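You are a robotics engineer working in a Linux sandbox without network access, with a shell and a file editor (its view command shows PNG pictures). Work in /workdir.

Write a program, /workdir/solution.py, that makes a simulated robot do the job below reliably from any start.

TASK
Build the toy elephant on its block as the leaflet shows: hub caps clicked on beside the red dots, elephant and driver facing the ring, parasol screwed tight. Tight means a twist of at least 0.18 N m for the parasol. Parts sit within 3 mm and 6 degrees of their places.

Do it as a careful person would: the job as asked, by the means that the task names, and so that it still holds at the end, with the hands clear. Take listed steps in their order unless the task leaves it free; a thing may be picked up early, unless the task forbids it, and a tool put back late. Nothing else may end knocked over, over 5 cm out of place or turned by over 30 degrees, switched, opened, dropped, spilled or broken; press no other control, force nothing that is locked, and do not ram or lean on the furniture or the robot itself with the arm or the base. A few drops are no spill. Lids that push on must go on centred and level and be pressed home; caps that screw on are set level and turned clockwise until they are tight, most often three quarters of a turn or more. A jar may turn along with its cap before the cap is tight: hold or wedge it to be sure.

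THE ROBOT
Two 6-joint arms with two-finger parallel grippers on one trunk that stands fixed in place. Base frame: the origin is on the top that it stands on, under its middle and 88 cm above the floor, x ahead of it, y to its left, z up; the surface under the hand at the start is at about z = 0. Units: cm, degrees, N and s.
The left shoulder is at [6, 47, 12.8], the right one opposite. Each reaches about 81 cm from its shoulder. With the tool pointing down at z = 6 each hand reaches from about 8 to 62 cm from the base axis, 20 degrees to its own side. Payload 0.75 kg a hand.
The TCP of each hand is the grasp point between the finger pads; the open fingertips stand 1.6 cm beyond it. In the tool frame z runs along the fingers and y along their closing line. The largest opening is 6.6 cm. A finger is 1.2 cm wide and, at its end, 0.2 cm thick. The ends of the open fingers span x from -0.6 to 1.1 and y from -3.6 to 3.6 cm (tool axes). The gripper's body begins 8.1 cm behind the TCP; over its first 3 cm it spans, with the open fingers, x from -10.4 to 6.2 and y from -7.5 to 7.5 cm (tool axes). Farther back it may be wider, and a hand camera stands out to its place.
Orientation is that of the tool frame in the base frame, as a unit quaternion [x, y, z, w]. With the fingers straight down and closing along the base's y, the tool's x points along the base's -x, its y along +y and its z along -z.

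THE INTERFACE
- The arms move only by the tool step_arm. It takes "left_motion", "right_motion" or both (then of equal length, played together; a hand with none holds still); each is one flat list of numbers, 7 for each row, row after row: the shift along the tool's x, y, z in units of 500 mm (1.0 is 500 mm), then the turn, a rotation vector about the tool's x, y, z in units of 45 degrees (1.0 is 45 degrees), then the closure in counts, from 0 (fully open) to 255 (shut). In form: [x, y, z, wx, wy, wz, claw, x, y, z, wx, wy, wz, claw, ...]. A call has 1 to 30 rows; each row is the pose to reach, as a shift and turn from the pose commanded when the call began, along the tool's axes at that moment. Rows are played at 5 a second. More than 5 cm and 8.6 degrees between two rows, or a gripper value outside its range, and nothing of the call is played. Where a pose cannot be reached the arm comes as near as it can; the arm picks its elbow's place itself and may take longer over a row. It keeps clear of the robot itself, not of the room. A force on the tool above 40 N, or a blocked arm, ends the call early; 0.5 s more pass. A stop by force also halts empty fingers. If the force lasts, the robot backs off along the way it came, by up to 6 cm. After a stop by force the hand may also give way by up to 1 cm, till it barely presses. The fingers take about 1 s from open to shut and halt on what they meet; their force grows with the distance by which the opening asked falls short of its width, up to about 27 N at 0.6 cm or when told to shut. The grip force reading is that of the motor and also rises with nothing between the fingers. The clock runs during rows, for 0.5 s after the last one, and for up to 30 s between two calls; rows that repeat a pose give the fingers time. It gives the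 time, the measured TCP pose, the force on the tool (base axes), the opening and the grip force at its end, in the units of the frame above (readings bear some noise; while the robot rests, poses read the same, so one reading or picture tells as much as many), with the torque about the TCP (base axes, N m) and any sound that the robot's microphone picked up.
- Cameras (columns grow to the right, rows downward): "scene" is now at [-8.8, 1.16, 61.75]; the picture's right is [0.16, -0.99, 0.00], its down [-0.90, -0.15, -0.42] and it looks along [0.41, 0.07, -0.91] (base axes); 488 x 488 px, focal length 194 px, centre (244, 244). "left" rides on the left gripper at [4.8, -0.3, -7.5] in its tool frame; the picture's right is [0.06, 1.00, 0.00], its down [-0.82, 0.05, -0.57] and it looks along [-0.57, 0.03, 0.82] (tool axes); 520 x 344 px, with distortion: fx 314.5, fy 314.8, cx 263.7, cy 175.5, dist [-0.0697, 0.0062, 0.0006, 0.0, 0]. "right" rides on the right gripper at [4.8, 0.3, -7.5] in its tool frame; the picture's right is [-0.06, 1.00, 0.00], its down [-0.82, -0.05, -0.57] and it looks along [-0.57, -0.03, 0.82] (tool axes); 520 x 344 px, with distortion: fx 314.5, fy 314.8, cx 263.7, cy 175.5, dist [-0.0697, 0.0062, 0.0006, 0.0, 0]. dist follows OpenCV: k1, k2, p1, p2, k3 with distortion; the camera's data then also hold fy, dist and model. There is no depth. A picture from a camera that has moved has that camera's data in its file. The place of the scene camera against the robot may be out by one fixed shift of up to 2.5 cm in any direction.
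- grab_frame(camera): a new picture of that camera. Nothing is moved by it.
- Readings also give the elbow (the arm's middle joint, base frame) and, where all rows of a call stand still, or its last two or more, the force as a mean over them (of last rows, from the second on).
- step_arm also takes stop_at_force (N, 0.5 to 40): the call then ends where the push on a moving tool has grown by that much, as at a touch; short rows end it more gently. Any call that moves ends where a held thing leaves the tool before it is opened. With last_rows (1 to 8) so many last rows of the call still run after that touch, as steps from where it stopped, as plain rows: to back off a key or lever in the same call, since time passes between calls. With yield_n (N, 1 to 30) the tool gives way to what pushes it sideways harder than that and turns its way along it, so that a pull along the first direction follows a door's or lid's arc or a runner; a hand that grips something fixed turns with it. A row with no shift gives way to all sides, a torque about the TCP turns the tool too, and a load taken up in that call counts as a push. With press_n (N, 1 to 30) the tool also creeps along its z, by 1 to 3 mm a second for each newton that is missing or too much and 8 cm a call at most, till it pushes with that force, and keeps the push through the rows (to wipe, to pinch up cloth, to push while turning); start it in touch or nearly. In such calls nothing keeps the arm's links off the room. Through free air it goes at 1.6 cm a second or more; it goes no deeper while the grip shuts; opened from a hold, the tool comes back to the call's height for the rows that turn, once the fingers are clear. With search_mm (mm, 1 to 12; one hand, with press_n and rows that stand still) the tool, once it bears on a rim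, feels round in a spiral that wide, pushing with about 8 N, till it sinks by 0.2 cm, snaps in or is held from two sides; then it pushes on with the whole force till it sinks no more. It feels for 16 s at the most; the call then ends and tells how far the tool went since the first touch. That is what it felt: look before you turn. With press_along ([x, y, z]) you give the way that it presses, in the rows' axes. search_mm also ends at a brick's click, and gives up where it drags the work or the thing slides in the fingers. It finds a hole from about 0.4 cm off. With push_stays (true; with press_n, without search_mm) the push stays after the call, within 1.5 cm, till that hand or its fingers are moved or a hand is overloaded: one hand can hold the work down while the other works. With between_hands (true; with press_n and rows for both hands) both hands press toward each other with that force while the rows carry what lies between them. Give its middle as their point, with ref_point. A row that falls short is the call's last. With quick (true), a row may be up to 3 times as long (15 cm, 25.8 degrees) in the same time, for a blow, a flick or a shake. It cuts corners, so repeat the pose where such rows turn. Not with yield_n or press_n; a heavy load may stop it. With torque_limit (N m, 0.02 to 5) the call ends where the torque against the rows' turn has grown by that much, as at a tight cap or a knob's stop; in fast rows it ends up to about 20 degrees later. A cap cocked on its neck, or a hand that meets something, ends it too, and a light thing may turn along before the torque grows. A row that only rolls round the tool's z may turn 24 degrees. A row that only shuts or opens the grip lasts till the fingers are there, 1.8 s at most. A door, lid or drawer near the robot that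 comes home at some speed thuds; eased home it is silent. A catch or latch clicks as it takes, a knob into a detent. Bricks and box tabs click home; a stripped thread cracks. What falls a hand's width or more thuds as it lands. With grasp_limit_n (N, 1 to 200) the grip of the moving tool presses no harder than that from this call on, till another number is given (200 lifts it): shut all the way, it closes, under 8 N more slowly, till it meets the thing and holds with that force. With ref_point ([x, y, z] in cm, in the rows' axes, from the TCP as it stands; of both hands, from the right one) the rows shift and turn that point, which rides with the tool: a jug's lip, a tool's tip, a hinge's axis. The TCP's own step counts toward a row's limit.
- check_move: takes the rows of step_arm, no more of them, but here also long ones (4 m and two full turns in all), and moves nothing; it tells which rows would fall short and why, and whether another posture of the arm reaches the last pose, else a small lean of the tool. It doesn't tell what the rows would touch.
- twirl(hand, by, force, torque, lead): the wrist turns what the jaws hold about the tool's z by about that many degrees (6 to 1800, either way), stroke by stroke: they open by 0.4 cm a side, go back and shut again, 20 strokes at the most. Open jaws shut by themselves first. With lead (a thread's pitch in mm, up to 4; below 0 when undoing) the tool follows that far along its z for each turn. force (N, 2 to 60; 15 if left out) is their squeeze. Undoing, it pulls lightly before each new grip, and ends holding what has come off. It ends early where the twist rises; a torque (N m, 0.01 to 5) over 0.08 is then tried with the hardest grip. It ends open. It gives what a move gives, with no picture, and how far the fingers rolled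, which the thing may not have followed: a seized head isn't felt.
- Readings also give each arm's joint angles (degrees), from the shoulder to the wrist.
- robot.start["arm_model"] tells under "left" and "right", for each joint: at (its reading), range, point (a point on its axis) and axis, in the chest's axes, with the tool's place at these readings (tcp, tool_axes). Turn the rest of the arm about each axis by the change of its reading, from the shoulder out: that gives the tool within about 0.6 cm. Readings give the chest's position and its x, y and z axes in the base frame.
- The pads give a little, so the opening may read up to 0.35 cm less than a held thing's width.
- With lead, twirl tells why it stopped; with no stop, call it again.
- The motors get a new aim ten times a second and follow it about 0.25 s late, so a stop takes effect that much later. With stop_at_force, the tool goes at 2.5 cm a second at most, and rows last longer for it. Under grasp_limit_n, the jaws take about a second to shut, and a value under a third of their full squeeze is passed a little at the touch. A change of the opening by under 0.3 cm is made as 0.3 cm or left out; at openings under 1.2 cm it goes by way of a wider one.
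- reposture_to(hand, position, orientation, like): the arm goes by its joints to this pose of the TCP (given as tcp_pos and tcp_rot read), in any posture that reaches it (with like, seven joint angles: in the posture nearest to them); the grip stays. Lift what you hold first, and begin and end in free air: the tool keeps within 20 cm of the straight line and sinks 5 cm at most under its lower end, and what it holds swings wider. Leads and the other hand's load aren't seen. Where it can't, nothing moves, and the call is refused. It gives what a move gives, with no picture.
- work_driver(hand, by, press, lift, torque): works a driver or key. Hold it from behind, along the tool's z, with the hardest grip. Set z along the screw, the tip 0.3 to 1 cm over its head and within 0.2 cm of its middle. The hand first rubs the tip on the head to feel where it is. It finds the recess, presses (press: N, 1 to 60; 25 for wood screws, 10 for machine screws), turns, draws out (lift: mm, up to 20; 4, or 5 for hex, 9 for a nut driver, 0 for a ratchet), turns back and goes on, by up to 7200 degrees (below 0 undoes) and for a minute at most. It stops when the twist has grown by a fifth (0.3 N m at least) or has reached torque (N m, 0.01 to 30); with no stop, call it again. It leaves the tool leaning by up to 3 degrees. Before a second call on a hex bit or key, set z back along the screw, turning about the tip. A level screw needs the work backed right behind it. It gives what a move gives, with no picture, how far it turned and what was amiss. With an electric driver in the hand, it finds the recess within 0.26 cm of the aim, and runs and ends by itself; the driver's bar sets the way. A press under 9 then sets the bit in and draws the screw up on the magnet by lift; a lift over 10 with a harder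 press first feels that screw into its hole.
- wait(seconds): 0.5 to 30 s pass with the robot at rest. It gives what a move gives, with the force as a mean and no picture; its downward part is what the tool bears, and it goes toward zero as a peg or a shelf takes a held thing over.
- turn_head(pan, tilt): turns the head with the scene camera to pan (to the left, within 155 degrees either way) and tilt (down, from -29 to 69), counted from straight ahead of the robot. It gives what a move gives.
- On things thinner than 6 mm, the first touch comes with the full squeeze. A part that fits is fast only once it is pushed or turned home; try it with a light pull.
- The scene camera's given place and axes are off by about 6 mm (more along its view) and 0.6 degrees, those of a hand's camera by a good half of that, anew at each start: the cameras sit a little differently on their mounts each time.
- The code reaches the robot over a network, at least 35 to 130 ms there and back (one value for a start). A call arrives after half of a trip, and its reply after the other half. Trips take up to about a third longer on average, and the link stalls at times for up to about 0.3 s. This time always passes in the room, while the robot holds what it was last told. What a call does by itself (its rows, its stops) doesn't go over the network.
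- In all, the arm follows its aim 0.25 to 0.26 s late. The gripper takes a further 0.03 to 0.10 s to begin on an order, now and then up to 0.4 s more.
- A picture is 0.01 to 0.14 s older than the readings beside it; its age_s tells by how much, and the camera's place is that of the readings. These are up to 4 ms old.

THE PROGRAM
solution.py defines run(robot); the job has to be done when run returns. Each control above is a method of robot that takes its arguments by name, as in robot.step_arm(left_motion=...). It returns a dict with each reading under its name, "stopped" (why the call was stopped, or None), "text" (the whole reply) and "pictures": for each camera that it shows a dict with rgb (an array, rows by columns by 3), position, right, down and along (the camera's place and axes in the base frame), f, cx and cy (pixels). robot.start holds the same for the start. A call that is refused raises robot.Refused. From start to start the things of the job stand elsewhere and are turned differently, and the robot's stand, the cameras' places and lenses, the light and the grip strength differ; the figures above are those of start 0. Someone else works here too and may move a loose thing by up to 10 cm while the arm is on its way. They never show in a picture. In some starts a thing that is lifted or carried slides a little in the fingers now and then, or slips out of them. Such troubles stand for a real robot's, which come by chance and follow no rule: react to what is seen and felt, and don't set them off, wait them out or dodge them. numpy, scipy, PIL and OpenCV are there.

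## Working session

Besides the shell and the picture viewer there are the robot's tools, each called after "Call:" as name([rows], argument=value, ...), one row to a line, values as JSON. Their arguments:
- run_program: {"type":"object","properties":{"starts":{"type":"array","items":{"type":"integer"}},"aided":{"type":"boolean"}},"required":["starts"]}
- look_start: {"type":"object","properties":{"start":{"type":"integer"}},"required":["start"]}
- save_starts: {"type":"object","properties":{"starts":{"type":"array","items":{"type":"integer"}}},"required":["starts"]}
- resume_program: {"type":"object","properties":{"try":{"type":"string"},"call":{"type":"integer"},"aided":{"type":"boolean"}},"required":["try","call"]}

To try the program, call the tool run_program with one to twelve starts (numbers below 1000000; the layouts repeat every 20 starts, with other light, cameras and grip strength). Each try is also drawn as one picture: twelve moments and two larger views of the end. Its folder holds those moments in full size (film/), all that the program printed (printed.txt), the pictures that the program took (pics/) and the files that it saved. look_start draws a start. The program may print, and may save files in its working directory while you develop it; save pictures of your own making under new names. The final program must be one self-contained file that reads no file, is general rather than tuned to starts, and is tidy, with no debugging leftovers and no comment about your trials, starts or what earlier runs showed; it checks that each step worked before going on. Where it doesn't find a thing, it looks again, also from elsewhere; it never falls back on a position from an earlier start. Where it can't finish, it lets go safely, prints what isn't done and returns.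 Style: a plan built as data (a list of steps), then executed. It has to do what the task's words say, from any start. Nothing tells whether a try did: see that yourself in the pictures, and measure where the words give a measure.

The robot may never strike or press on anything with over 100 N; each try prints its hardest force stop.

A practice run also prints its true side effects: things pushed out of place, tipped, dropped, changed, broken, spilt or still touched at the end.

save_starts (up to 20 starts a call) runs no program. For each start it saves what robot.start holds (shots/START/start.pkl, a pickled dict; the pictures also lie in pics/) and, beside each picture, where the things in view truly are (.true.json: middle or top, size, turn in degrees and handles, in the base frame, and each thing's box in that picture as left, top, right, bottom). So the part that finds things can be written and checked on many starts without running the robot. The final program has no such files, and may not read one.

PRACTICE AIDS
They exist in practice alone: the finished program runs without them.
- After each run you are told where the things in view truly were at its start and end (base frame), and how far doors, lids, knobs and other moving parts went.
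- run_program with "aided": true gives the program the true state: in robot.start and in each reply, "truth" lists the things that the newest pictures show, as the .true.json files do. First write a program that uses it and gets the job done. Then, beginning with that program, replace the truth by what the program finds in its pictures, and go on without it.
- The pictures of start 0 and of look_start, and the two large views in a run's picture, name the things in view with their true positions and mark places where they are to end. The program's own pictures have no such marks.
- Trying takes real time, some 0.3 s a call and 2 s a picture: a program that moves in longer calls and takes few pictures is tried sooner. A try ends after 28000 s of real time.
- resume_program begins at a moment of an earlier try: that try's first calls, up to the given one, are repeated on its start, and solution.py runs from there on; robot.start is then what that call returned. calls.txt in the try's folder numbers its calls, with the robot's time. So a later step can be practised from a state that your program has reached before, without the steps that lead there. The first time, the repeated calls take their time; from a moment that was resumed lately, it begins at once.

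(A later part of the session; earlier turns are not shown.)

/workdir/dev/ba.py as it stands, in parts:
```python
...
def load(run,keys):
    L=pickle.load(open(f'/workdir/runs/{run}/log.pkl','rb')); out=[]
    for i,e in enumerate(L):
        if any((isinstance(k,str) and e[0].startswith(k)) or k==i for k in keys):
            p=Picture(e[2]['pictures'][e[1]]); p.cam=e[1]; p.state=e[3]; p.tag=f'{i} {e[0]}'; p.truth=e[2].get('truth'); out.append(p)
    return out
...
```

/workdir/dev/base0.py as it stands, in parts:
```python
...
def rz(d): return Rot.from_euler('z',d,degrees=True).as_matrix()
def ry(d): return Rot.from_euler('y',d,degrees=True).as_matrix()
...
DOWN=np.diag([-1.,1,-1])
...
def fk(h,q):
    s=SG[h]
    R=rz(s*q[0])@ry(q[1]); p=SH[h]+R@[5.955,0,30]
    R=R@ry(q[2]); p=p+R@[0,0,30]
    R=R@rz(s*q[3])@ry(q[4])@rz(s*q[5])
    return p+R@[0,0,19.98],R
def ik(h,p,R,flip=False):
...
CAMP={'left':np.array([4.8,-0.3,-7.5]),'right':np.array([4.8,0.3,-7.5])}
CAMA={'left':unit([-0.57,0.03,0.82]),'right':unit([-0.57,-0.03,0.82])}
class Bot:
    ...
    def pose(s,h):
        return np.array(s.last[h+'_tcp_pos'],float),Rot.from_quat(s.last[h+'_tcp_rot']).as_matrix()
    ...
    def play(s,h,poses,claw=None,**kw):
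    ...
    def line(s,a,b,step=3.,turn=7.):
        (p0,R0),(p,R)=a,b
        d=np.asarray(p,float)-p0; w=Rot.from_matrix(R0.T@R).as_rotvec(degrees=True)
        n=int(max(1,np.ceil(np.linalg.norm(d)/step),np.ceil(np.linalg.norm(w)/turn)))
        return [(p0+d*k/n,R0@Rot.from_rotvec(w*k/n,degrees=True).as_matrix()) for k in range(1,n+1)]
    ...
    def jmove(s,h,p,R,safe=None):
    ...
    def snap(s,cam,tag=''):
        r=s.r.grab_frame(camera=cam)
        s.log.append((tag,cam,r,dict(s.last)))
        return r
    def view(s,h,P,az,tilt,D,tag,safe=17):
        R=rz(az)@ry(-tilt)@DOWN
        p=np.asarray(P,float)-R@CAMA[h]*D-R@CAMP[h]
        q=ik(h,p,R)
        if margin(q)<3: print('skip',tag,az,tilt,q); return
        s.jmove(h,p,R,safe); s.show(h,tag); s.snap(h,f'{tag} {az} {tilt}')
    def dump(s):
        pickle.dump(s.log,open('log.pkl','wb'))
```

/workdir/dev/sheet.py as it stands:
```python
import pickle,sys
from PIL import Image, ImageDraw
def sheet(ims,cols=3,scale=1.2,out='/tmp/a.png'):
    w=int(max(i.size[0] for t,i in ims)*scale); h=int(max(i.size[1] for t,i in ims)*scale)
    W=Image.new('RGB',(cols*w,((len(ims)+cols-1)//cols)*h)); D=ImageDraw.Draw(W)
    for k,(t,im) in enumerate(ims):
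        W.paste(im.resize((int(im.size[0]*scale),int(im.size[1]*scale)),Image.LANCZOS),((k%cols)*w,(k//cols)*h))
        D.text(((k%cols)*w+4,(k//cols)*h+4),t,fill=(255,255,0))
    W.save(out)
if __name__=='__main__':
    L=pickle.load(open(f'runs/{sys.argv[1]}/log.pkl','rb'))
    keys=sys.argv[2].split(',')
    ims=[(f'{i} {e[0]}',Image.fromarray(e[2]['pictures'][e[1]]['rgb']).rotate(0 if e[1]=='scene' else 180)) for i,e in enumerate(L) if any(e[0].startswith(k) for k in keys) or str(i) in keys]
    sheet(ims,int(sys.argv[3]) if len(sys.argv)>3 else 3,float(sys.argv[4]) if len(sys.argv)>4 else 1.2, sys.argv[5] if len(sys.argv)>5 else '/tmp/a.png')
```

View /tmp/a.png

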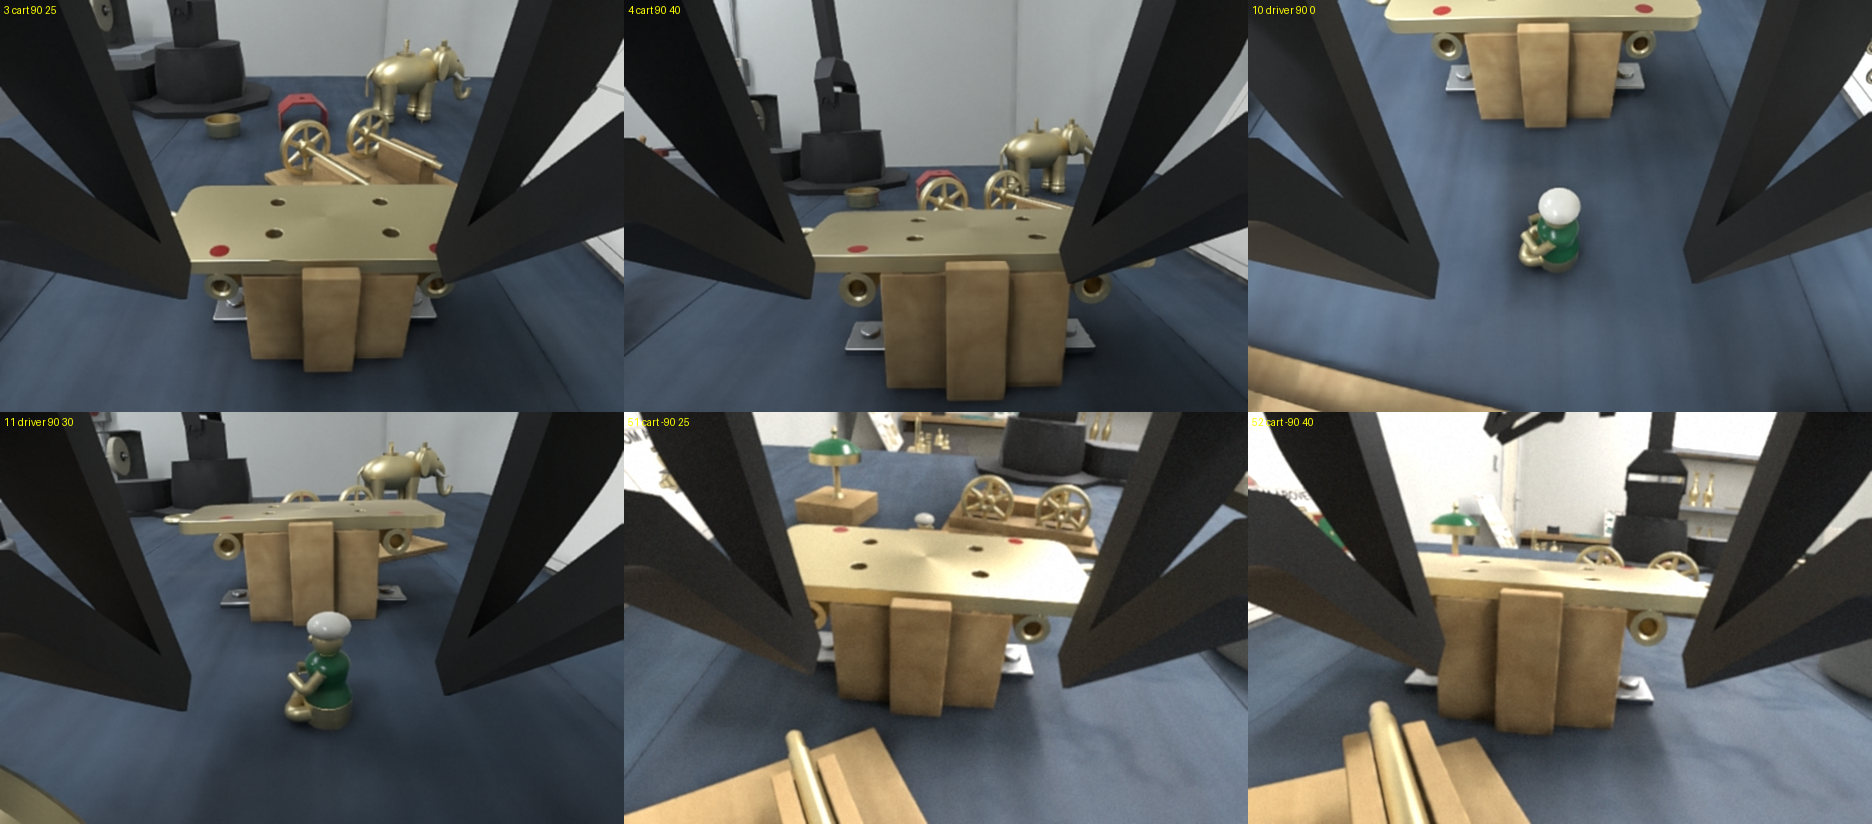

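View /tmp/b.png

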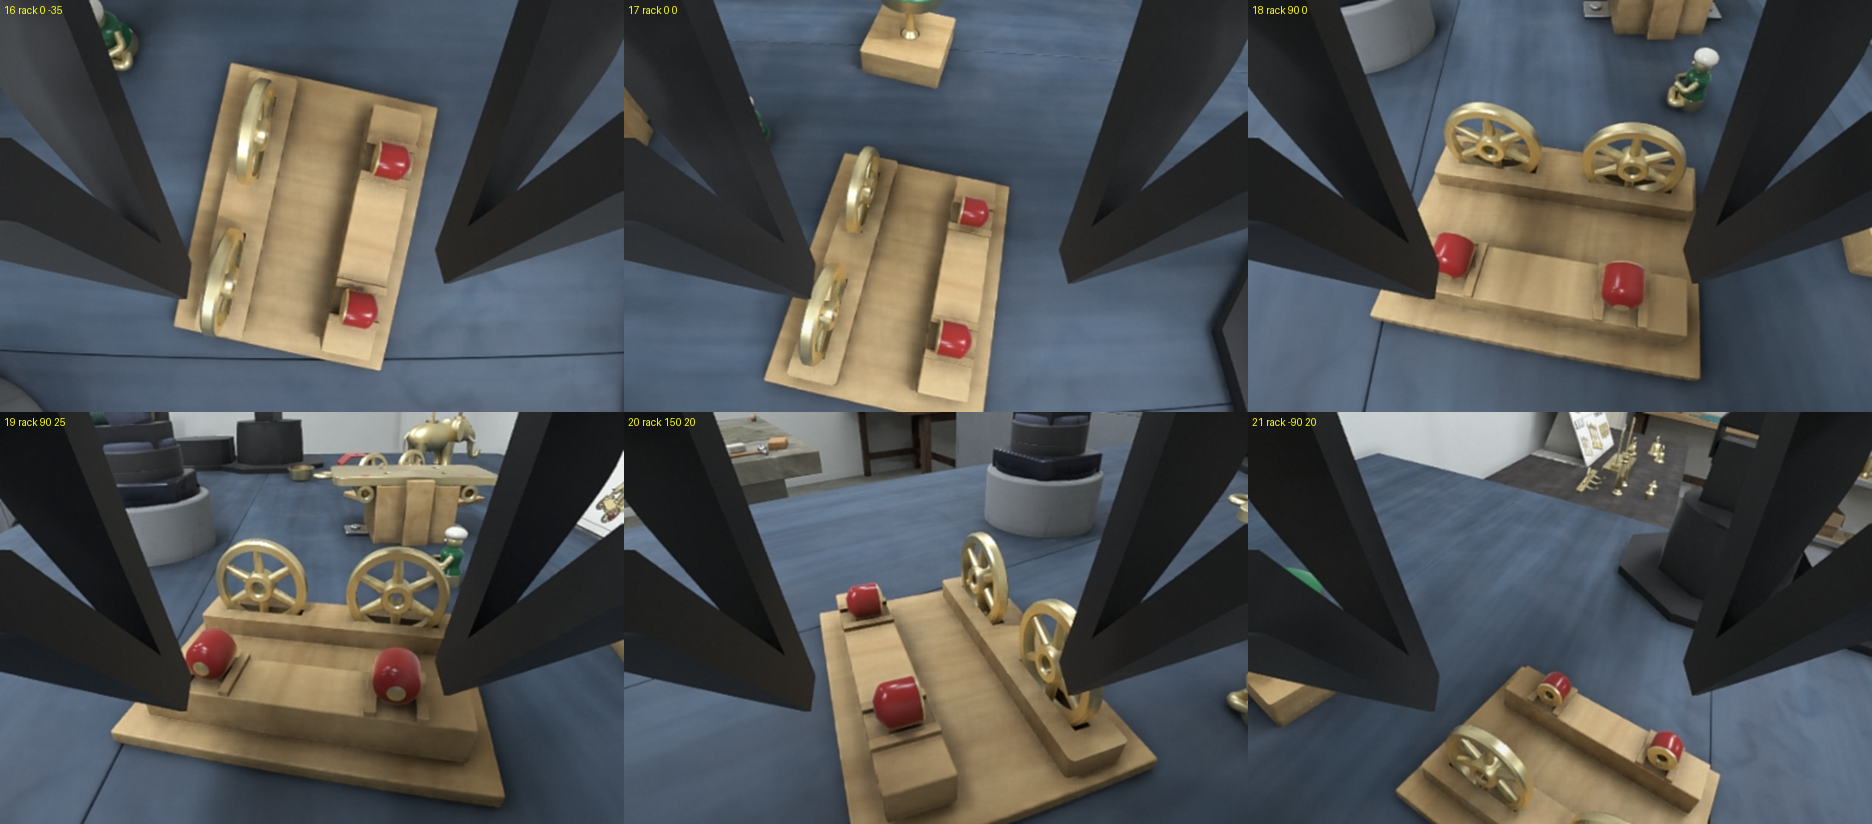

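View /tmp/c.png

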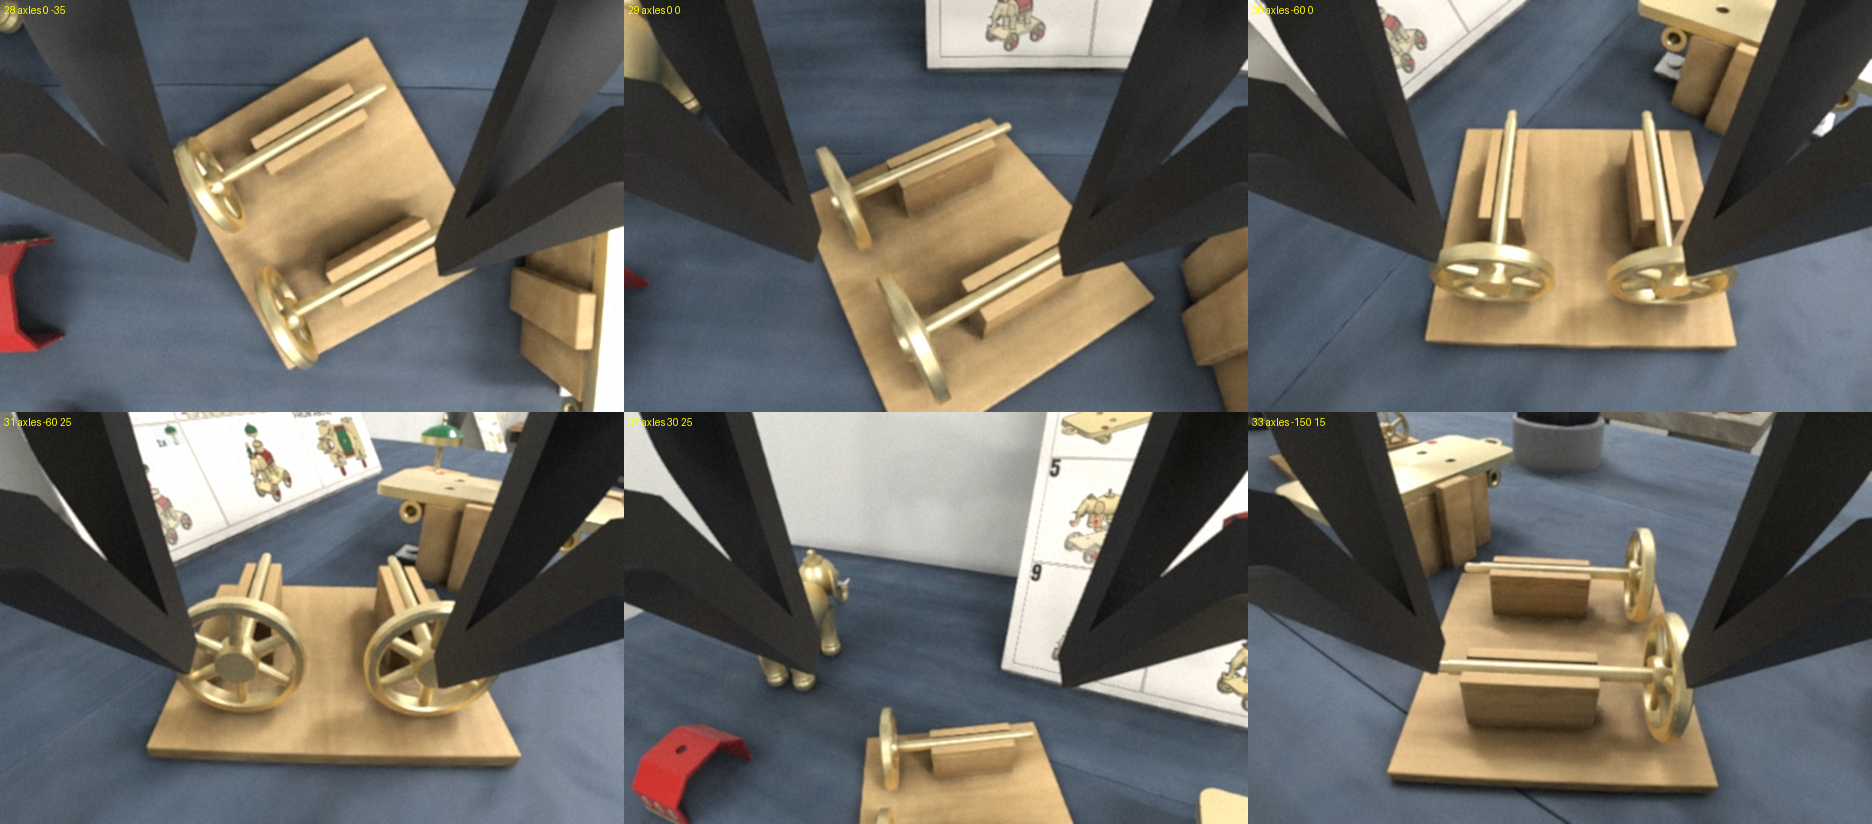

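```bash
cd /workdir; python3 dev/sheet.py 004_start1 34,35,36,37,38,39,40,41,42 3 1.2 /tmp/a.png; python3 dev/sheet.py 004_start1 43,44,45,46,48,49,23,25,26 3 1.2 /tmp/b.png;  python3 dev/sheet.py 003_start1 0,1,2,3,4 3 1.2 /tmp/c.png; python3 - <<E
import pickle
L=pickle.load(open('runs/003_start1/log.pkl','rb'))
print([(i,e[0]) for i,e in enumerate(L)])
L=pickle.load(open('runs/004_start1/log.pkl','rb'))
print([(i,e[0]) for i,e in enumerate(L)])
seen={}
for e in L:
    for t in e[2].get('truth') or []:
        seen[(t['name'],tuple(t['centre']))]=t
for t in seen.values(): print({k:v for k,v in t.items() if k!='box'})
E
```

```text
[(0, ''), (1, 'leaflet'), (2, 'leaflet'), (3, 'leaflet'), (4, 'leaflet')]
[(0, 'cart 0 -35'), (1, 'cart 0 0'), (2, 'cart 90 0'), (3, 'cart 90 25'), (4, 'cart 90 40'), (5, 'cart 150 0'), (6, 'cart 45 25'), (7, 'cart 0 25'), (8, 'driver 0 -35'), (9, 'driver 0 0'), (10, 'driver 90 0'), (11, 'driver 90 30'), (12, 'driver 150 20'), (13, 'driver -60 20'), (14, 'driver 0 30'), (15, 'driver -90 30'), (16, 'rack 0 -35'), (17, 'rack 0 0'), (18, 'rack 90 0'), (19, 'rack 90 25'), (20, 'rack 150 20'), (21, 'rack -90 20'), (22, 'rack 0 15'), (23, 'parasol 0 -35'), (24, 'parasol 0 0'), (25, 'parasol 90 35'), (26, 'parasol 0 35'), (27, 'parasol 0 50'), (28, 'axles 0 -35'), (29, 'axles 0 0'), (30, 'axles -60 0'), (31, 'axles -60 25'), (32, 'axles 30 25'), (33, 'axles -150 15'), (34, 'elephant 13 -35'), (35, 'elephant 13 0'), (36, 'elephant 13 40'), (37, 'elephant 103 0'), (38, 'elephant 103 40'), (39, 'elephant -77 0'), (40, 'elephant -77 40'), (41, 'elephant -150 30'), (42, 'elephant 60 20'), (43, 'saddle 7 -35'), (44, 'saddle 7 0'), (45, 'saddle 7 30'), (46, 'saddle 97 25'), (47, 'saddle -45 10'), (48, 'seat -45 -35'), (49, 'seat -45 0'), (50, 'seat -90 25'),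 (51, 'cart -90 25'), (52, 'cart -90 40'), (53, 'cart -50 30')]
{'name': 'wheeled axle', 'centre': [23.8, 14.8, 3.0], 'size': [4.8, 4.8, 9.4], 'yaw': 121.0, 'tilt': 90, 'foot_top_z': [0.6, 5.4]}
{'name': 'spoked wheel', 'centre': [11.0, -14.7, 3.0], 'size': [4.8, 4.8, 1.0], 'yaw': -12.0, 'tilt': 90, 'foot_top_z': [0.5, 5.5]}
{'name': 'wheeled axle', 'centre': [29.6, 18.4, 3.0], 'size': [4.8, 4.8, 9.4], 'yaw': 121.0, 'tilt': 90, 'foot_top_z': [0.6, 5.4]}
{'name': 'spoked wheel', 'centre': [17.7, -16.1, 3.0], 'size': [4.8, 4.8, 1.0], 'yaw': -12.0, 'tilt': 90, 'foot_top_z': [0.5, 5.5]}
{'name': 'brass elephant', 'centre': [36.1, 36.0, 5.0], 'size': [5.6, 14.9, 9.9], 'yaw': 103.0, 'tilt': 0, 'foot_top_z': [0.0, 9.9]}
{'name': 'red saddle', 'centre': [21.3, 33.7, 1.7], 'size': [5.6, 4.0, 3.4], 'yaw': -173.0, 'tilt': 0, 'foot_top_z': [0.0, 3.5]}
{'name': 'round seat', 'centre': [12.2, 30.2, 1.0], 'size': [4.1, 4.1, 2.0], 'yaw': 162.0, 'tilt': 0, 'foot_top_z': [0.0, 2.0]}
{'name': 'elephant driver', 'centre': [22.7, -8.4, 2.0], 'size': [2.0, 2.4, 4.0], 'yaw': -107.0, 'tilt': 0, 'foot_top_z': [0.0, 3.9]}
{'name': 'red hub cap', 'centre': [9.8, -20.8, 3.0], 'size': [1.6, 1.6, 1.6], 'yaw': -11.0, 'tilt': 90, 'foot_top_z': [2.1, 3.9]}
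{'name': 'red hub cap', 'centre': [16.4, -22.2, 3.0], 'size': [1.6, 1.6, 1.6], 'yaw': -11.0, 'tilt': 90, 'foot_top_z': [2.1, 3.9]}
{'name': 'parasol', 'centre': [32.0, -18.6, 4.4], 'size': [4.7, 4.7, 7.5], 'yaw': -104.0, 'tilt': 0, 'foot_top_z': [0.6, 8.1]}
{'name': 'toy cart', 'centre': [21.8, 3.0, 4.7], 'size': [6.4, 15.7, 2.1], 'yaw': -90.0, 'tilt': 0, 'foot_top_z': [3.6, 5.7]}
{'name': 'axle rest', 'centre': [26.6, 16.8, 1.6], 'size': [12.0, 13.0, 3.2], 'yaw': -59.0, 'tilt': 0, 'foot_top_z': [0.0, 3.2]}
{'name': 'toy elephant leaflet', 'centre': [49.9, -1.9, 13.3], 'size': [42.0, 19.3, 26.5], 'yaw': -90.0, 'tilt': 0, 'foot_top_z': [0.0, 26.5]}
{'name': 'parasol block', 'centre': [32.0, -18.6, 1.0], 'size': [6.0, 6.0, 2.0], 'yaw': -104.0, 'tilt': 0, 'foot_top_z': [0.0, 2.0]}
{'name': 'wheel rack', 'centre': [13.9, -18.4, 1.2], 'size': [11.0, 14.0, 2.4], 'yaw': -102.0, 'tilt': 0, 'foot_top_z': [0.0, 2.5]}
{'name': 'toy elephant leaflet', 'centre': [50.1, -1.9, 13.3], 'size': [42.0, 19.3, 26.5], 'yaw': -90.0, 'tilt': 0, 'foot_top_z': [0.0, 26.5]}
{'name': 'brass elephant', 'centre': [36.2, 36.1, 5.0], 'size': [5.6, 14.9, 9.9], 'yaw': 103.0, 'tilt': 1, 'foot_top_z': [-0.1, 10.0]}
{'name': 'brass elephant', 'centre': [36.1, 36.1, 5.0], 'size': [5.6, 14.9, 9.9], 'yaw': 103.0, 'tilt': 0, 'foot_top_z': [0.0, 9.9]}
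```

View /tmp/a.png

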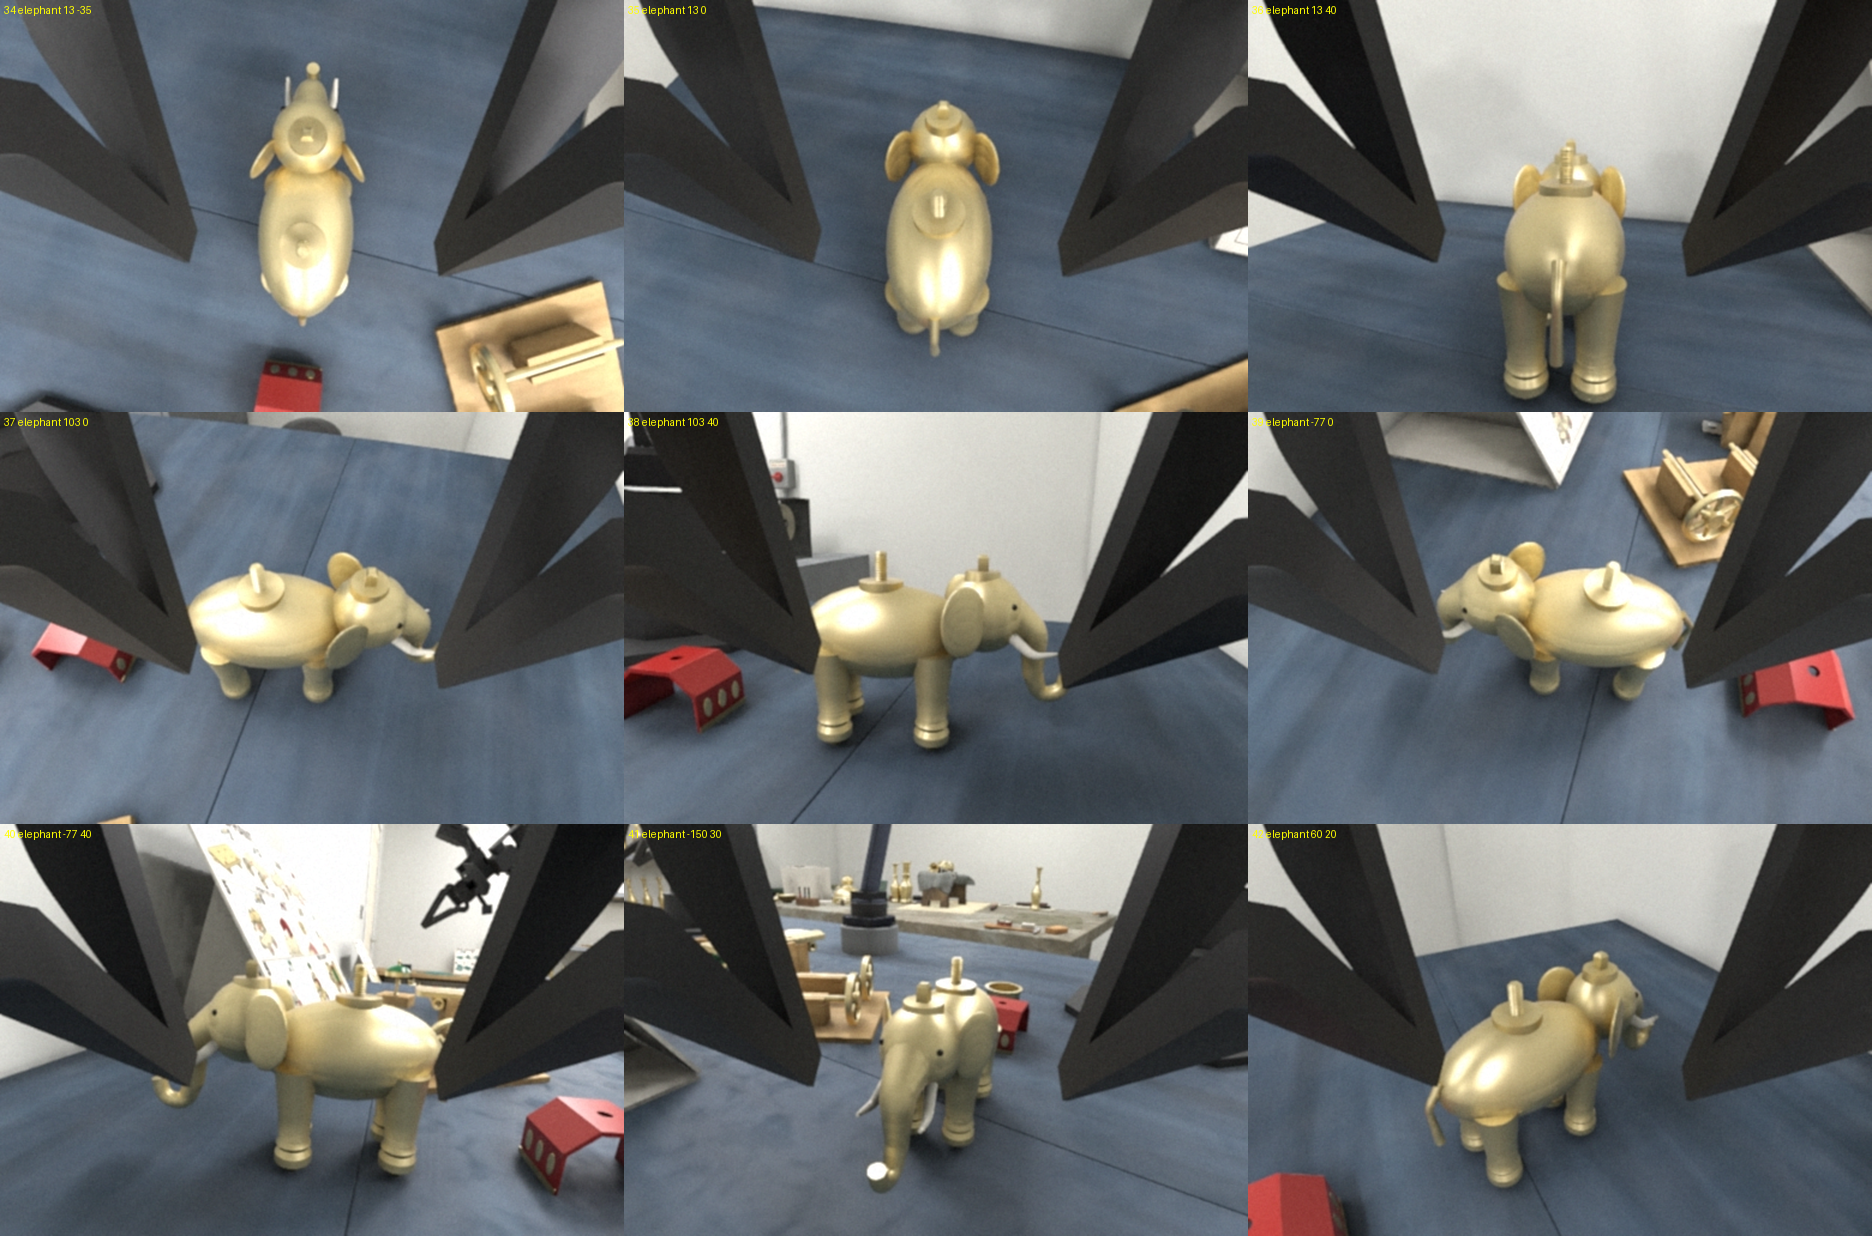

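View /tmp/b.png

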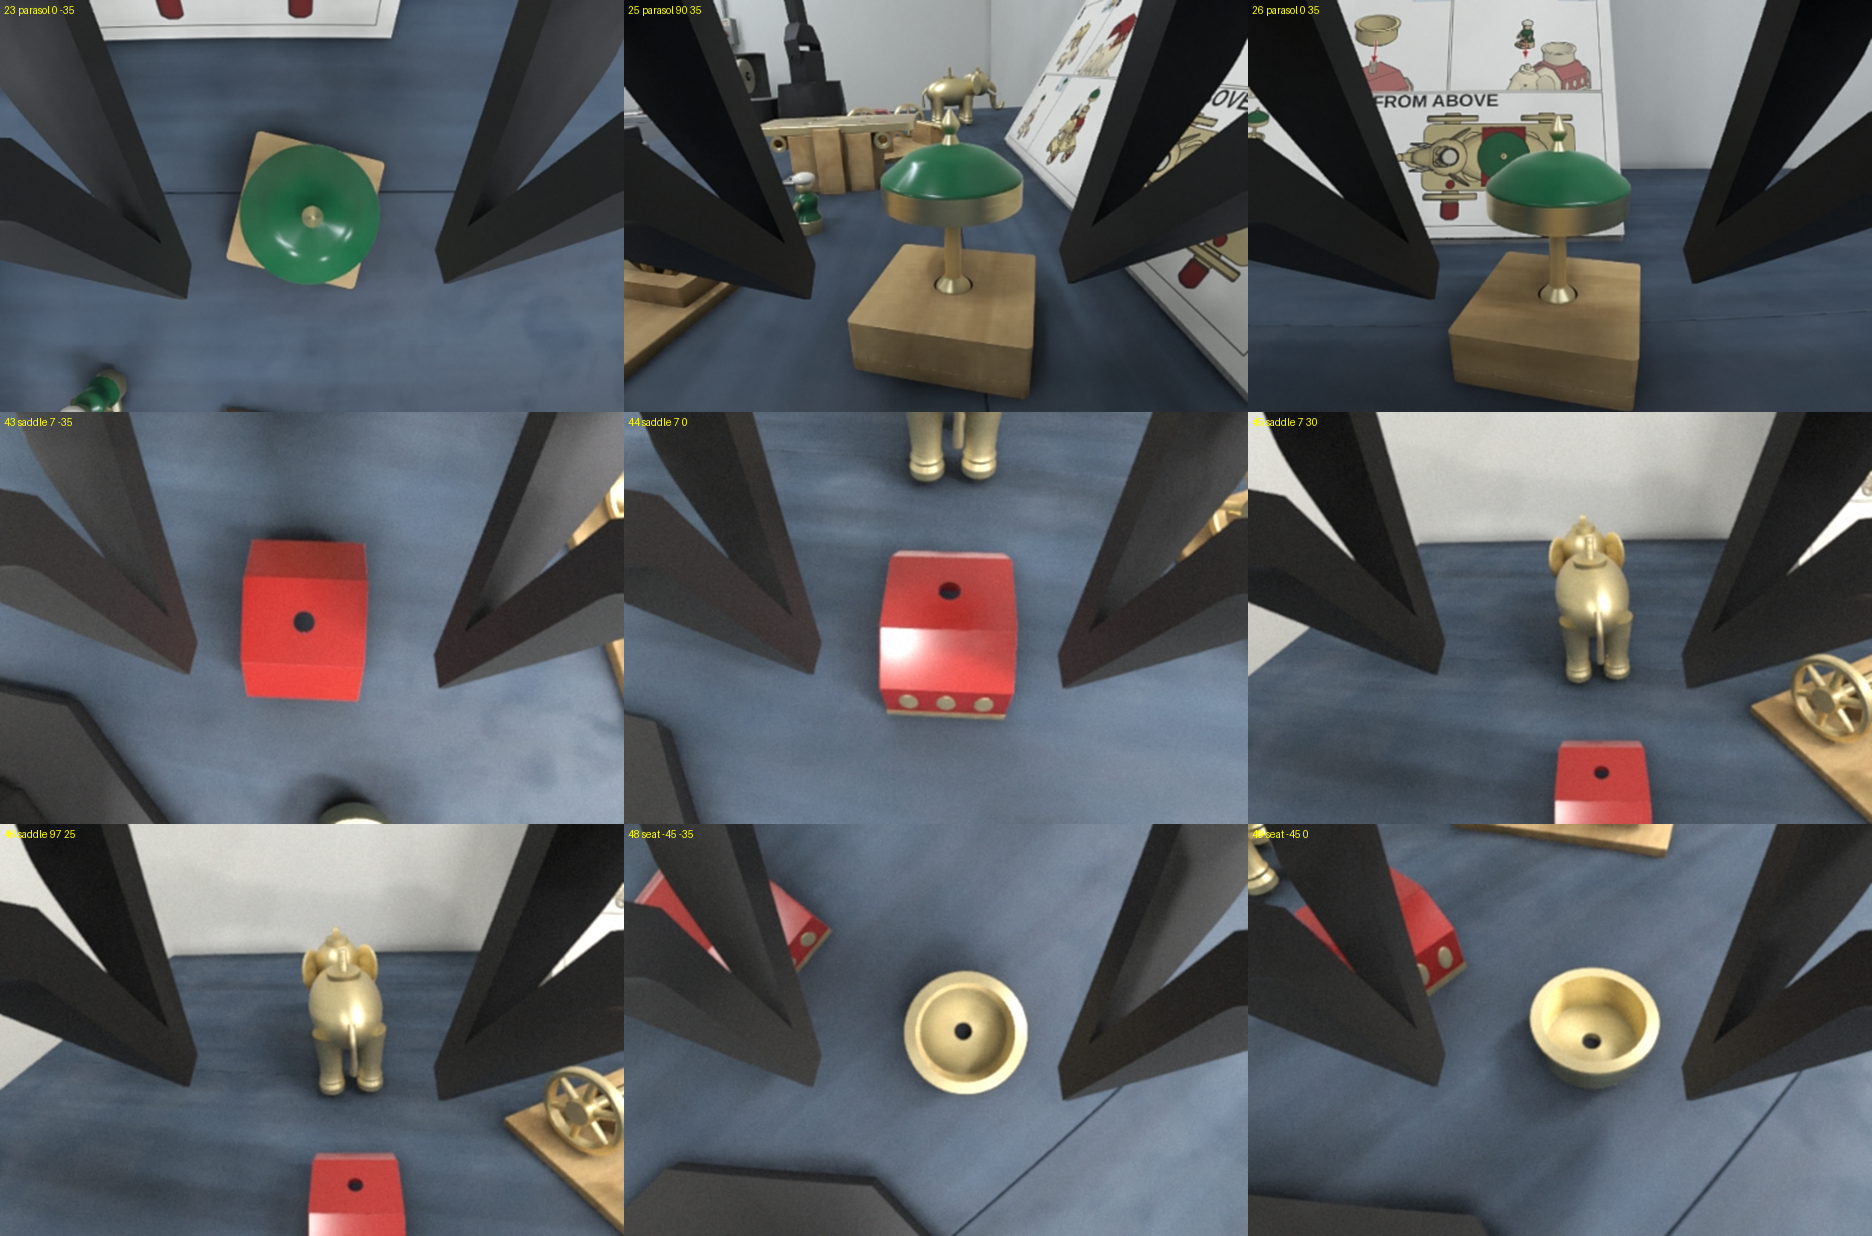

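View /tmp/c.png

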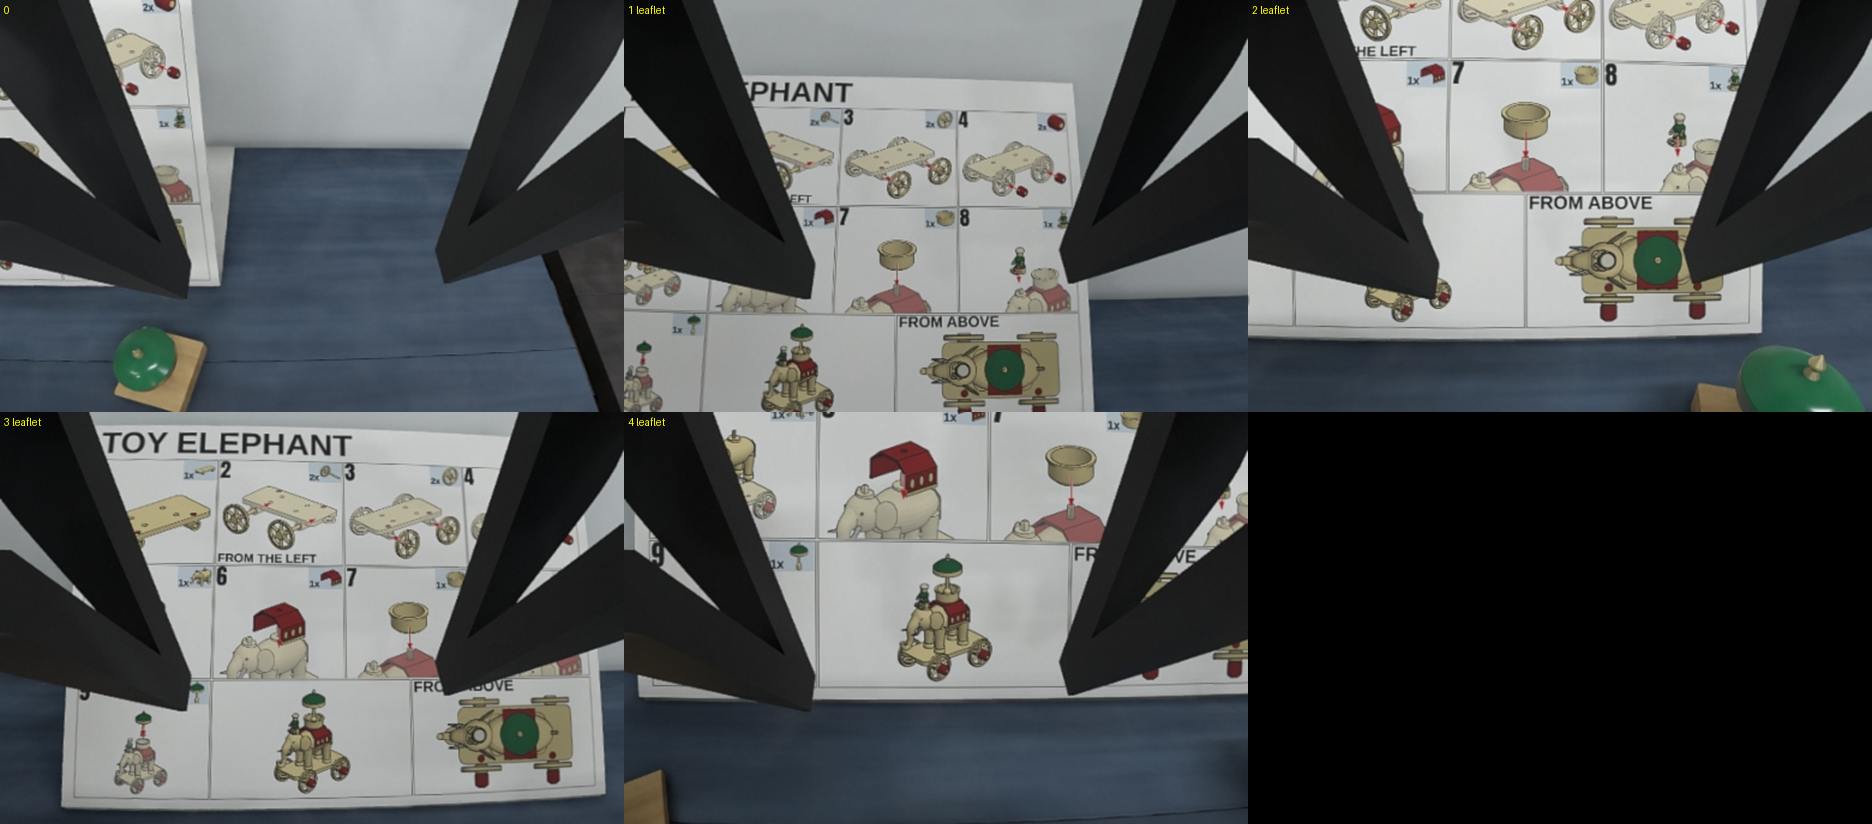

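```bash
cd /workdir; python3 - <<E
import pickle,json,sys
sys.path.insert(0,'dev')
from base0 import *
L=pickle.load(open('runs/004_start1/log.pkl','rb'))
e=L[3]
print({k:v for k,v in e[3].items() if k not in('pictures','truth','text')})
print({k:v for k,v in e[2].items() if k not in('pictures','truth')})
print({k:v for k,v in e[2]['pictures']['right'].items() if k!='rgb'})
for s in range(20):
    T=json.load(open(f'shots/{s}/pics/000_scene.true.json'))
    T=T if isinstance(T,list) else T.get('things',T)
    d={}
    for t in T: d.setdefault(t['name'],t)
    c=d['toy cart']['centre']; p=[c[0]+1.4,c[1],20.5]
    f=lambda n:(d[n]['centre'][:2],d[n]['yaw'],d[n]['tilt']) if n in d else None
    print(s,c[:2],[None if ik(h,p,DOWN) is None else int(ik(h,p,DOWN)[2]) for h in('left','right')],'par',f('parasol'),'blk',f('parasol block') and f('parasol block')[0],'leaf',f('toy elephant leaflet')[0],'drv',f('elephant driver'))
E
```

```text
{'stopped': None, 'clock': 13.1, 'left_tcp_pos': [36.72, 42.78, 28.66], 'left_tcp_rot': [0.002, 1.0, 0.004, -0.004], 'left_ft_force': [1.0, 0.5, 0.6], 'left_torque': [-0.05, 0.0, -0.04], 'left_opening': 6.6, 'left_grip_force': 0.0, 'left_joint angles': [8.1, -8.1, 0.0, 87.9, -0.3, 100.7, 7.7], 'left_elbow': [7.7, 46.8, 43.31], 'right_tcp_pos': [21.7, -4.1, 10.22], 'right_tcp_rot': [0.689, -0.686, -0.159, -0.171], 'right_ft_force': [-0.7, 2.4, 5.7], 'right_torque': [-0.26, 0.08, 0.12], 'right_opening': 6.6, 'right_grip_force': 0.0, 'right_joint angles': [65.6, 8.7, 0.0, 108.2, 15.9, 38.9, -35.0], 'right_elbow': [10.29, -37.49, 41.6], "right joints allow a turn about the tool's z of": [210.0, -140.0], 'chest position': [0.0, 0.02, 12.8], 'chest axes': [[1.0, 0.0, 0.0], [0.0, 1.0, 0.0], [0.0, 0.0, 1.0]], 'head pan, tilt': [6.9, 61.7]}
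{'stopped': None, 'text': 'taken', 'taken': ''}
{'position': array([ 21.34, -11.79,  14.66]), 'right': array([-1.  ,  0.05,  0.01]), 'down': array([0.03, 0.47, 0.88]), 'along': array([ 0.04,  0.88, -0.47]), 'f': 314.5, 'cx': 263.7, 'cy': 175.5, 'fy': 314.8, 'dist': array([-0.07,  0.01,  0.  ,  0.  ,  0.  ]), 'model': 'radial', 'age_s': 0.027}
0 [21.7, 3.0] [62, 31] par ([28.5, -26.8], -165.0, 141) blk [36.8, -24.2] leaf [48.7, 3.6] drv ([27.0, -4.2], 125.0, 0)Traceback (most recent call last):
  File "<stdin>", line 14, in <module>
KeyError: 'toy cart'
```

```bash
cd /workdir; cat shots/1/pics/000_right.json; echo; python3 - <<E
import pickle,json,sys,glob
sys.path.insert(0,'dev')
from base0 import *
L=pickle.load(open('runs/004_start1/log.pkl','rb'))
e=L[3]
print([list(map(float,e[2]['pictures']['right'][k])) for k in('position','right','along')])
for s in range(20):
    d={}
    for fn in glob.glob(f'shots/{s}/pics/*.true.json'):
        T=json.load(open(fn))
        T=T if isinstance(T,list) else T.get('things',T)
        for t in T: d.setdefault(t['name'],t)
    f=lambda n:(d[n]['centre'][:2],d[n]['yaw'],d[n]['tilt']) if n in d else None
    if 'toy cart' not in d: print(s,'nocart'); continue
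    c=d['toy cart']['centre']; p=[c[0]+1.4,c[1],20.5]
    print(s,c[:2],[None if ik(h,p,DOWN) is None else int(ik(h,p,DOWN)[2]) for h in('left','right')],'par',f('parasol'),'blk',f('parasol block') and f('parasol block')[0],'leaf',f('toy elephant leaflet')[0],'drv',f('elephant driver'))
E
```

```text
{"position": [25.34, -46.72, 40.1], "right": [0.0608, 0.9982, -0.0022], "down": [0.8217, -0.0489, 0.5678], "along": [0.5666, -0.0363, -0.8232], "f": 314.5, "cx": 263.7, "cy": 175.5, "fy": 314.8, "dist": [-0.0697, 0.0062, 0.0006, 0.0, 0], "model": "radial", "age_s": 0.025}
[[21.34, -11.79, 14.66], [-0.9986, 0.0524, 0.0092], [0.042, 0.883, -0.4674]]
0 [21.7, 3.0] [62, 31] par ([28.5, -26.8], -165.0, 141) blk [36.8, -24.2] leaf [48.7, 3.6] drv ([27.0, -4.2], 125.0, 0)
1 nocart
2 [36.8, -2.0] [None, None] par ([41.8, -27.7], -101.0, 0) blk [41.8, -27.7] leaf [63.7, -9.0] drv ([40.2, -12.8], 145.0, 0)
3 [31.7, 3.0] [40, None] par ([24.8, -30.8], 17.0, 90) blk [41.6, -22.0] leaf [55.5, 8.9] drv ([35.7, -12.4], 102.0, 0)
4 [36.8, -2.0] [None, None] par ([54.6, -34.5], -137.0, 90) blk [46.6, -27.0] leaf [65.0, -0.1] drv ([48.0, -13.8], 49.0, 0)
5 [36.8, -2.0] [None, None] par ([44.3, -37.5], -167.0, 90) blk [46.6, -27.0] leaf [64.1, -1.0] drv ([36.2, -20.4], -110.0, 0)
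6 [21.8, -2.0] [38, 58] par ([34.2, -38.8], 81.0, 90) blk [31.6, -27.0] leaf [50.0, 2.4] drv ([30.5, -14.9], -49.0, 0)
7 nocart
8 [31.7, 3.0] [40, None] par ([26.6, -30.4], -137.0, 90) blk [41.6, -22.0] leaf [60.0, 5.9] drv ([46.2, -13.4], 107.0, 0)
9 [21.8, -7.0] [None, 74] par ([34.2, -25.5], 36.0, 90) blk [31.6, -32.0] leaf [49.0, -7.0] drv ([35.9, -16.1], 27.0, 0)
10 [36.8, -2.0] [None, None] par ([40.1, -12.0], 148.0, 90) blk [46.6, -27.0] leaf [64.7, -0.5] drv ([50.4, -3.3], 87.0, 0)
11 [21.8, -2.0] [38, 58] par ([21.7, -37.9], -23.0, 90) blk [31.6, -27.0] leaf [47.8, -6.1] drv ([32.8, -16.2], 78.0, 0)
12 [31.8, -7.0] [None, 57] par ([30.9, -37.8], -88.0, 0) blk [30.9, -37.8] leaf [53.7, 0.9] drv ([34.7, -14.1], -12.0, 0)
13 [26.8, -2.0] [17, 49] par ([35.3, -17.8], 33.0, 90) blk [36.6, -27.0] leaf [53.8, -5.4] drv ([38.2, 2.0], 83.0, 0)
14 [36.8, -2.0] [None, None] par ([39.2, -39.4], 167.0, 90) blk [46.6, -27.0] leaf [63.8, -3.5] drv ([47.7, -16.8], -95.0, 0)
15 [36.8, -2.0] [None, None] par ([41.9, -39.7], -70.0, 90) blk [46.6, -27.0] leaf [63.2, -2.0] drv ([46.6, -9.2], 9.0, 0)
16 [36.8, -2.0] [None, None] par ([37.6, -33.3], 178.0, 90) blk [46.6, -27.0] leaf [59.7, -0.8] drv ([33.3, -16.4], -85.0, 0)
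17 [21.8, -7.0] [None, 74] par ([37.0, -40.5], -145.0, 90) blk [31.6, -32.0] leaf [49.6, -7.8] drv ([32.2, -21.2], -162.0, 0)
18 [26.8, 3.0] [53, None] par ([23.6, -33.5], 62.0, 90) blk [36.6, -22.0] leaf [54.0, -1.4] drv ([39.5, -10.4], 93.0, 0)
19 [26.8, -2.0] [17, 49] par ([19.8, -33.7], 158.0, 90) blk [36.6, -27.0] leaf [54.8, -3.4] drv ([39.3, -1.8], 47.0, 0)
```

```bash
cd /workdir; cat > /tmp/run.py <<'E'

def run(robot):
    b=Bot(robot)
    rec=[]
    # own pictures at several openings over the bare table
    b.jmove('right',[30,-42,20],DOWN); b.jmove('left',[34,40,26],DOWN)
    for claw in (0,60,120,180,255):
        for h in('left','right'):
            b.play(h,[b.cmd[h]]*3,claw); b.snap(h,f'own {claw}')
    b.play('left',[b.cmd['left']]*3,0); b.play('right',[b.cmd['right']]*3,0)
    # the right gripper seen by the left camera
    c=b.last  # noqa
    T=np.array([25,-6,24.])
    b.jmove('right',T,DOWN,safe=24)
    for D,dz,tilt in((17,2,50),(30,8,50)):
        b.view('left',T+[0,0,dz],-90,tilt,D,'pre',safe=None)
        for yaw in(0,45,90,135,180):
            for claw in((0,255) if D<20 else (0,)):
                b.jmove('right',T,rz(yaw)@DOWN); b.play('right',[b.cmd['right']]*2,claw); b.snap('left',f'grip {D} {yaw} {claw}')
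    b.jmove('left',[30,35,26],DOWN)
    b.play('right',[b.cmd['right']]*2,0)
    b.dump()
    rng=np.random.default_rng(1)
    for p,R in(([28,-10,14],rz(90)@ry(-20)@DOWN),([33,-2,20],rz(90)@ry(-15)@DOWN)):
        b.jmove('right',p,R)
        q0=ik('right',np.array(p,float),R); q=q0.copy()
        for k in range(70):
            if k%7 in(5,6):
                b.last=robot.wait(seconds=1.0 if k%7==5 else 3.0)
            else:
                size=rng.choice([0.1,0.3,1.0])
                q=q+0.3*size*(q0-q)+rng.normal(size=6)*size*np.array([.5,.9,.6,1.3,.8,.8])
                P=b.line(b.cmd['right'],fk('right',q),3,5)
                b.play('right',P+[P[-1]]*int(rng.integers(0,2)))
            rec.append((b.last['clock'],q.copy(),ik('right',*b.pose('right')),b.q('right'),b.last['right_ft_force'],b.last['right_torque']))
    pickle.dump(rec,open('rec.pkl','wb'))
E
cat dev/base0.py /tmp/run.py > solution.py; python3 -c "
import sys; sys.path.insert(0,'dev')
from base0 import *
T=np.array([25,-6,24.])
for yaw in(0,45,90,135,180): print(ik('right',T,rz(yaw)@DOWN))
for D,dz,tilt in((17,2,50),(30,8,50)):
    R=rz(-90)@ry(-tilt)@DOWN; p=T+[0,0,dz]-R@CAMA['left']*D-R@CAMP['left']; print(p,ik('left',p,R))
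"
```

```text
[65.14 19.41 61.26  0.   99.33 65.14]
[65.14 19.41 61.26  0.   99.33 20.14]
[ 65.14  19.41  61.26   0.    99.33 -24.86]
[ 65.14  19.41  61.26   0.    99.33 -69.86]
[  65.14   19.41   61.26    0.     99.33 -114.86]
[24.79  2.09 26.39] [ 57.6   -1.27  98.33  36.32  43.88 -50.11]
[24.4  15.03 33.57] [ 42.16 -20.6  104.02  39.15  64.08 -54.96]
```

```bash
cd /workdir; python3 - <<'E'
s=open('/tmp/run.py').read()
s=s.replace("""    for D,dz,tilt in((17,2,50),(30,8,50)):
        b.view('left',T+[0,0,dz],-90,tilt,D,'pre',safe=None)
        for yaw in(0,45,90,135,180):""","""    for D,dz,tilt,yaws in((36,8,55,(0,45,90,135,180,0)),(19.5,1,50,(0,-45,-90))):
        b.view('left',T+[0,0,dz],-90,tilt,D,'pre',safe=None)
        for yaw in yaws:""")
open('/tmp/run.py','w').write(s)
E
cat dev/base0.py /tmp/run.py > solution.py
```

```text
(no output)
```

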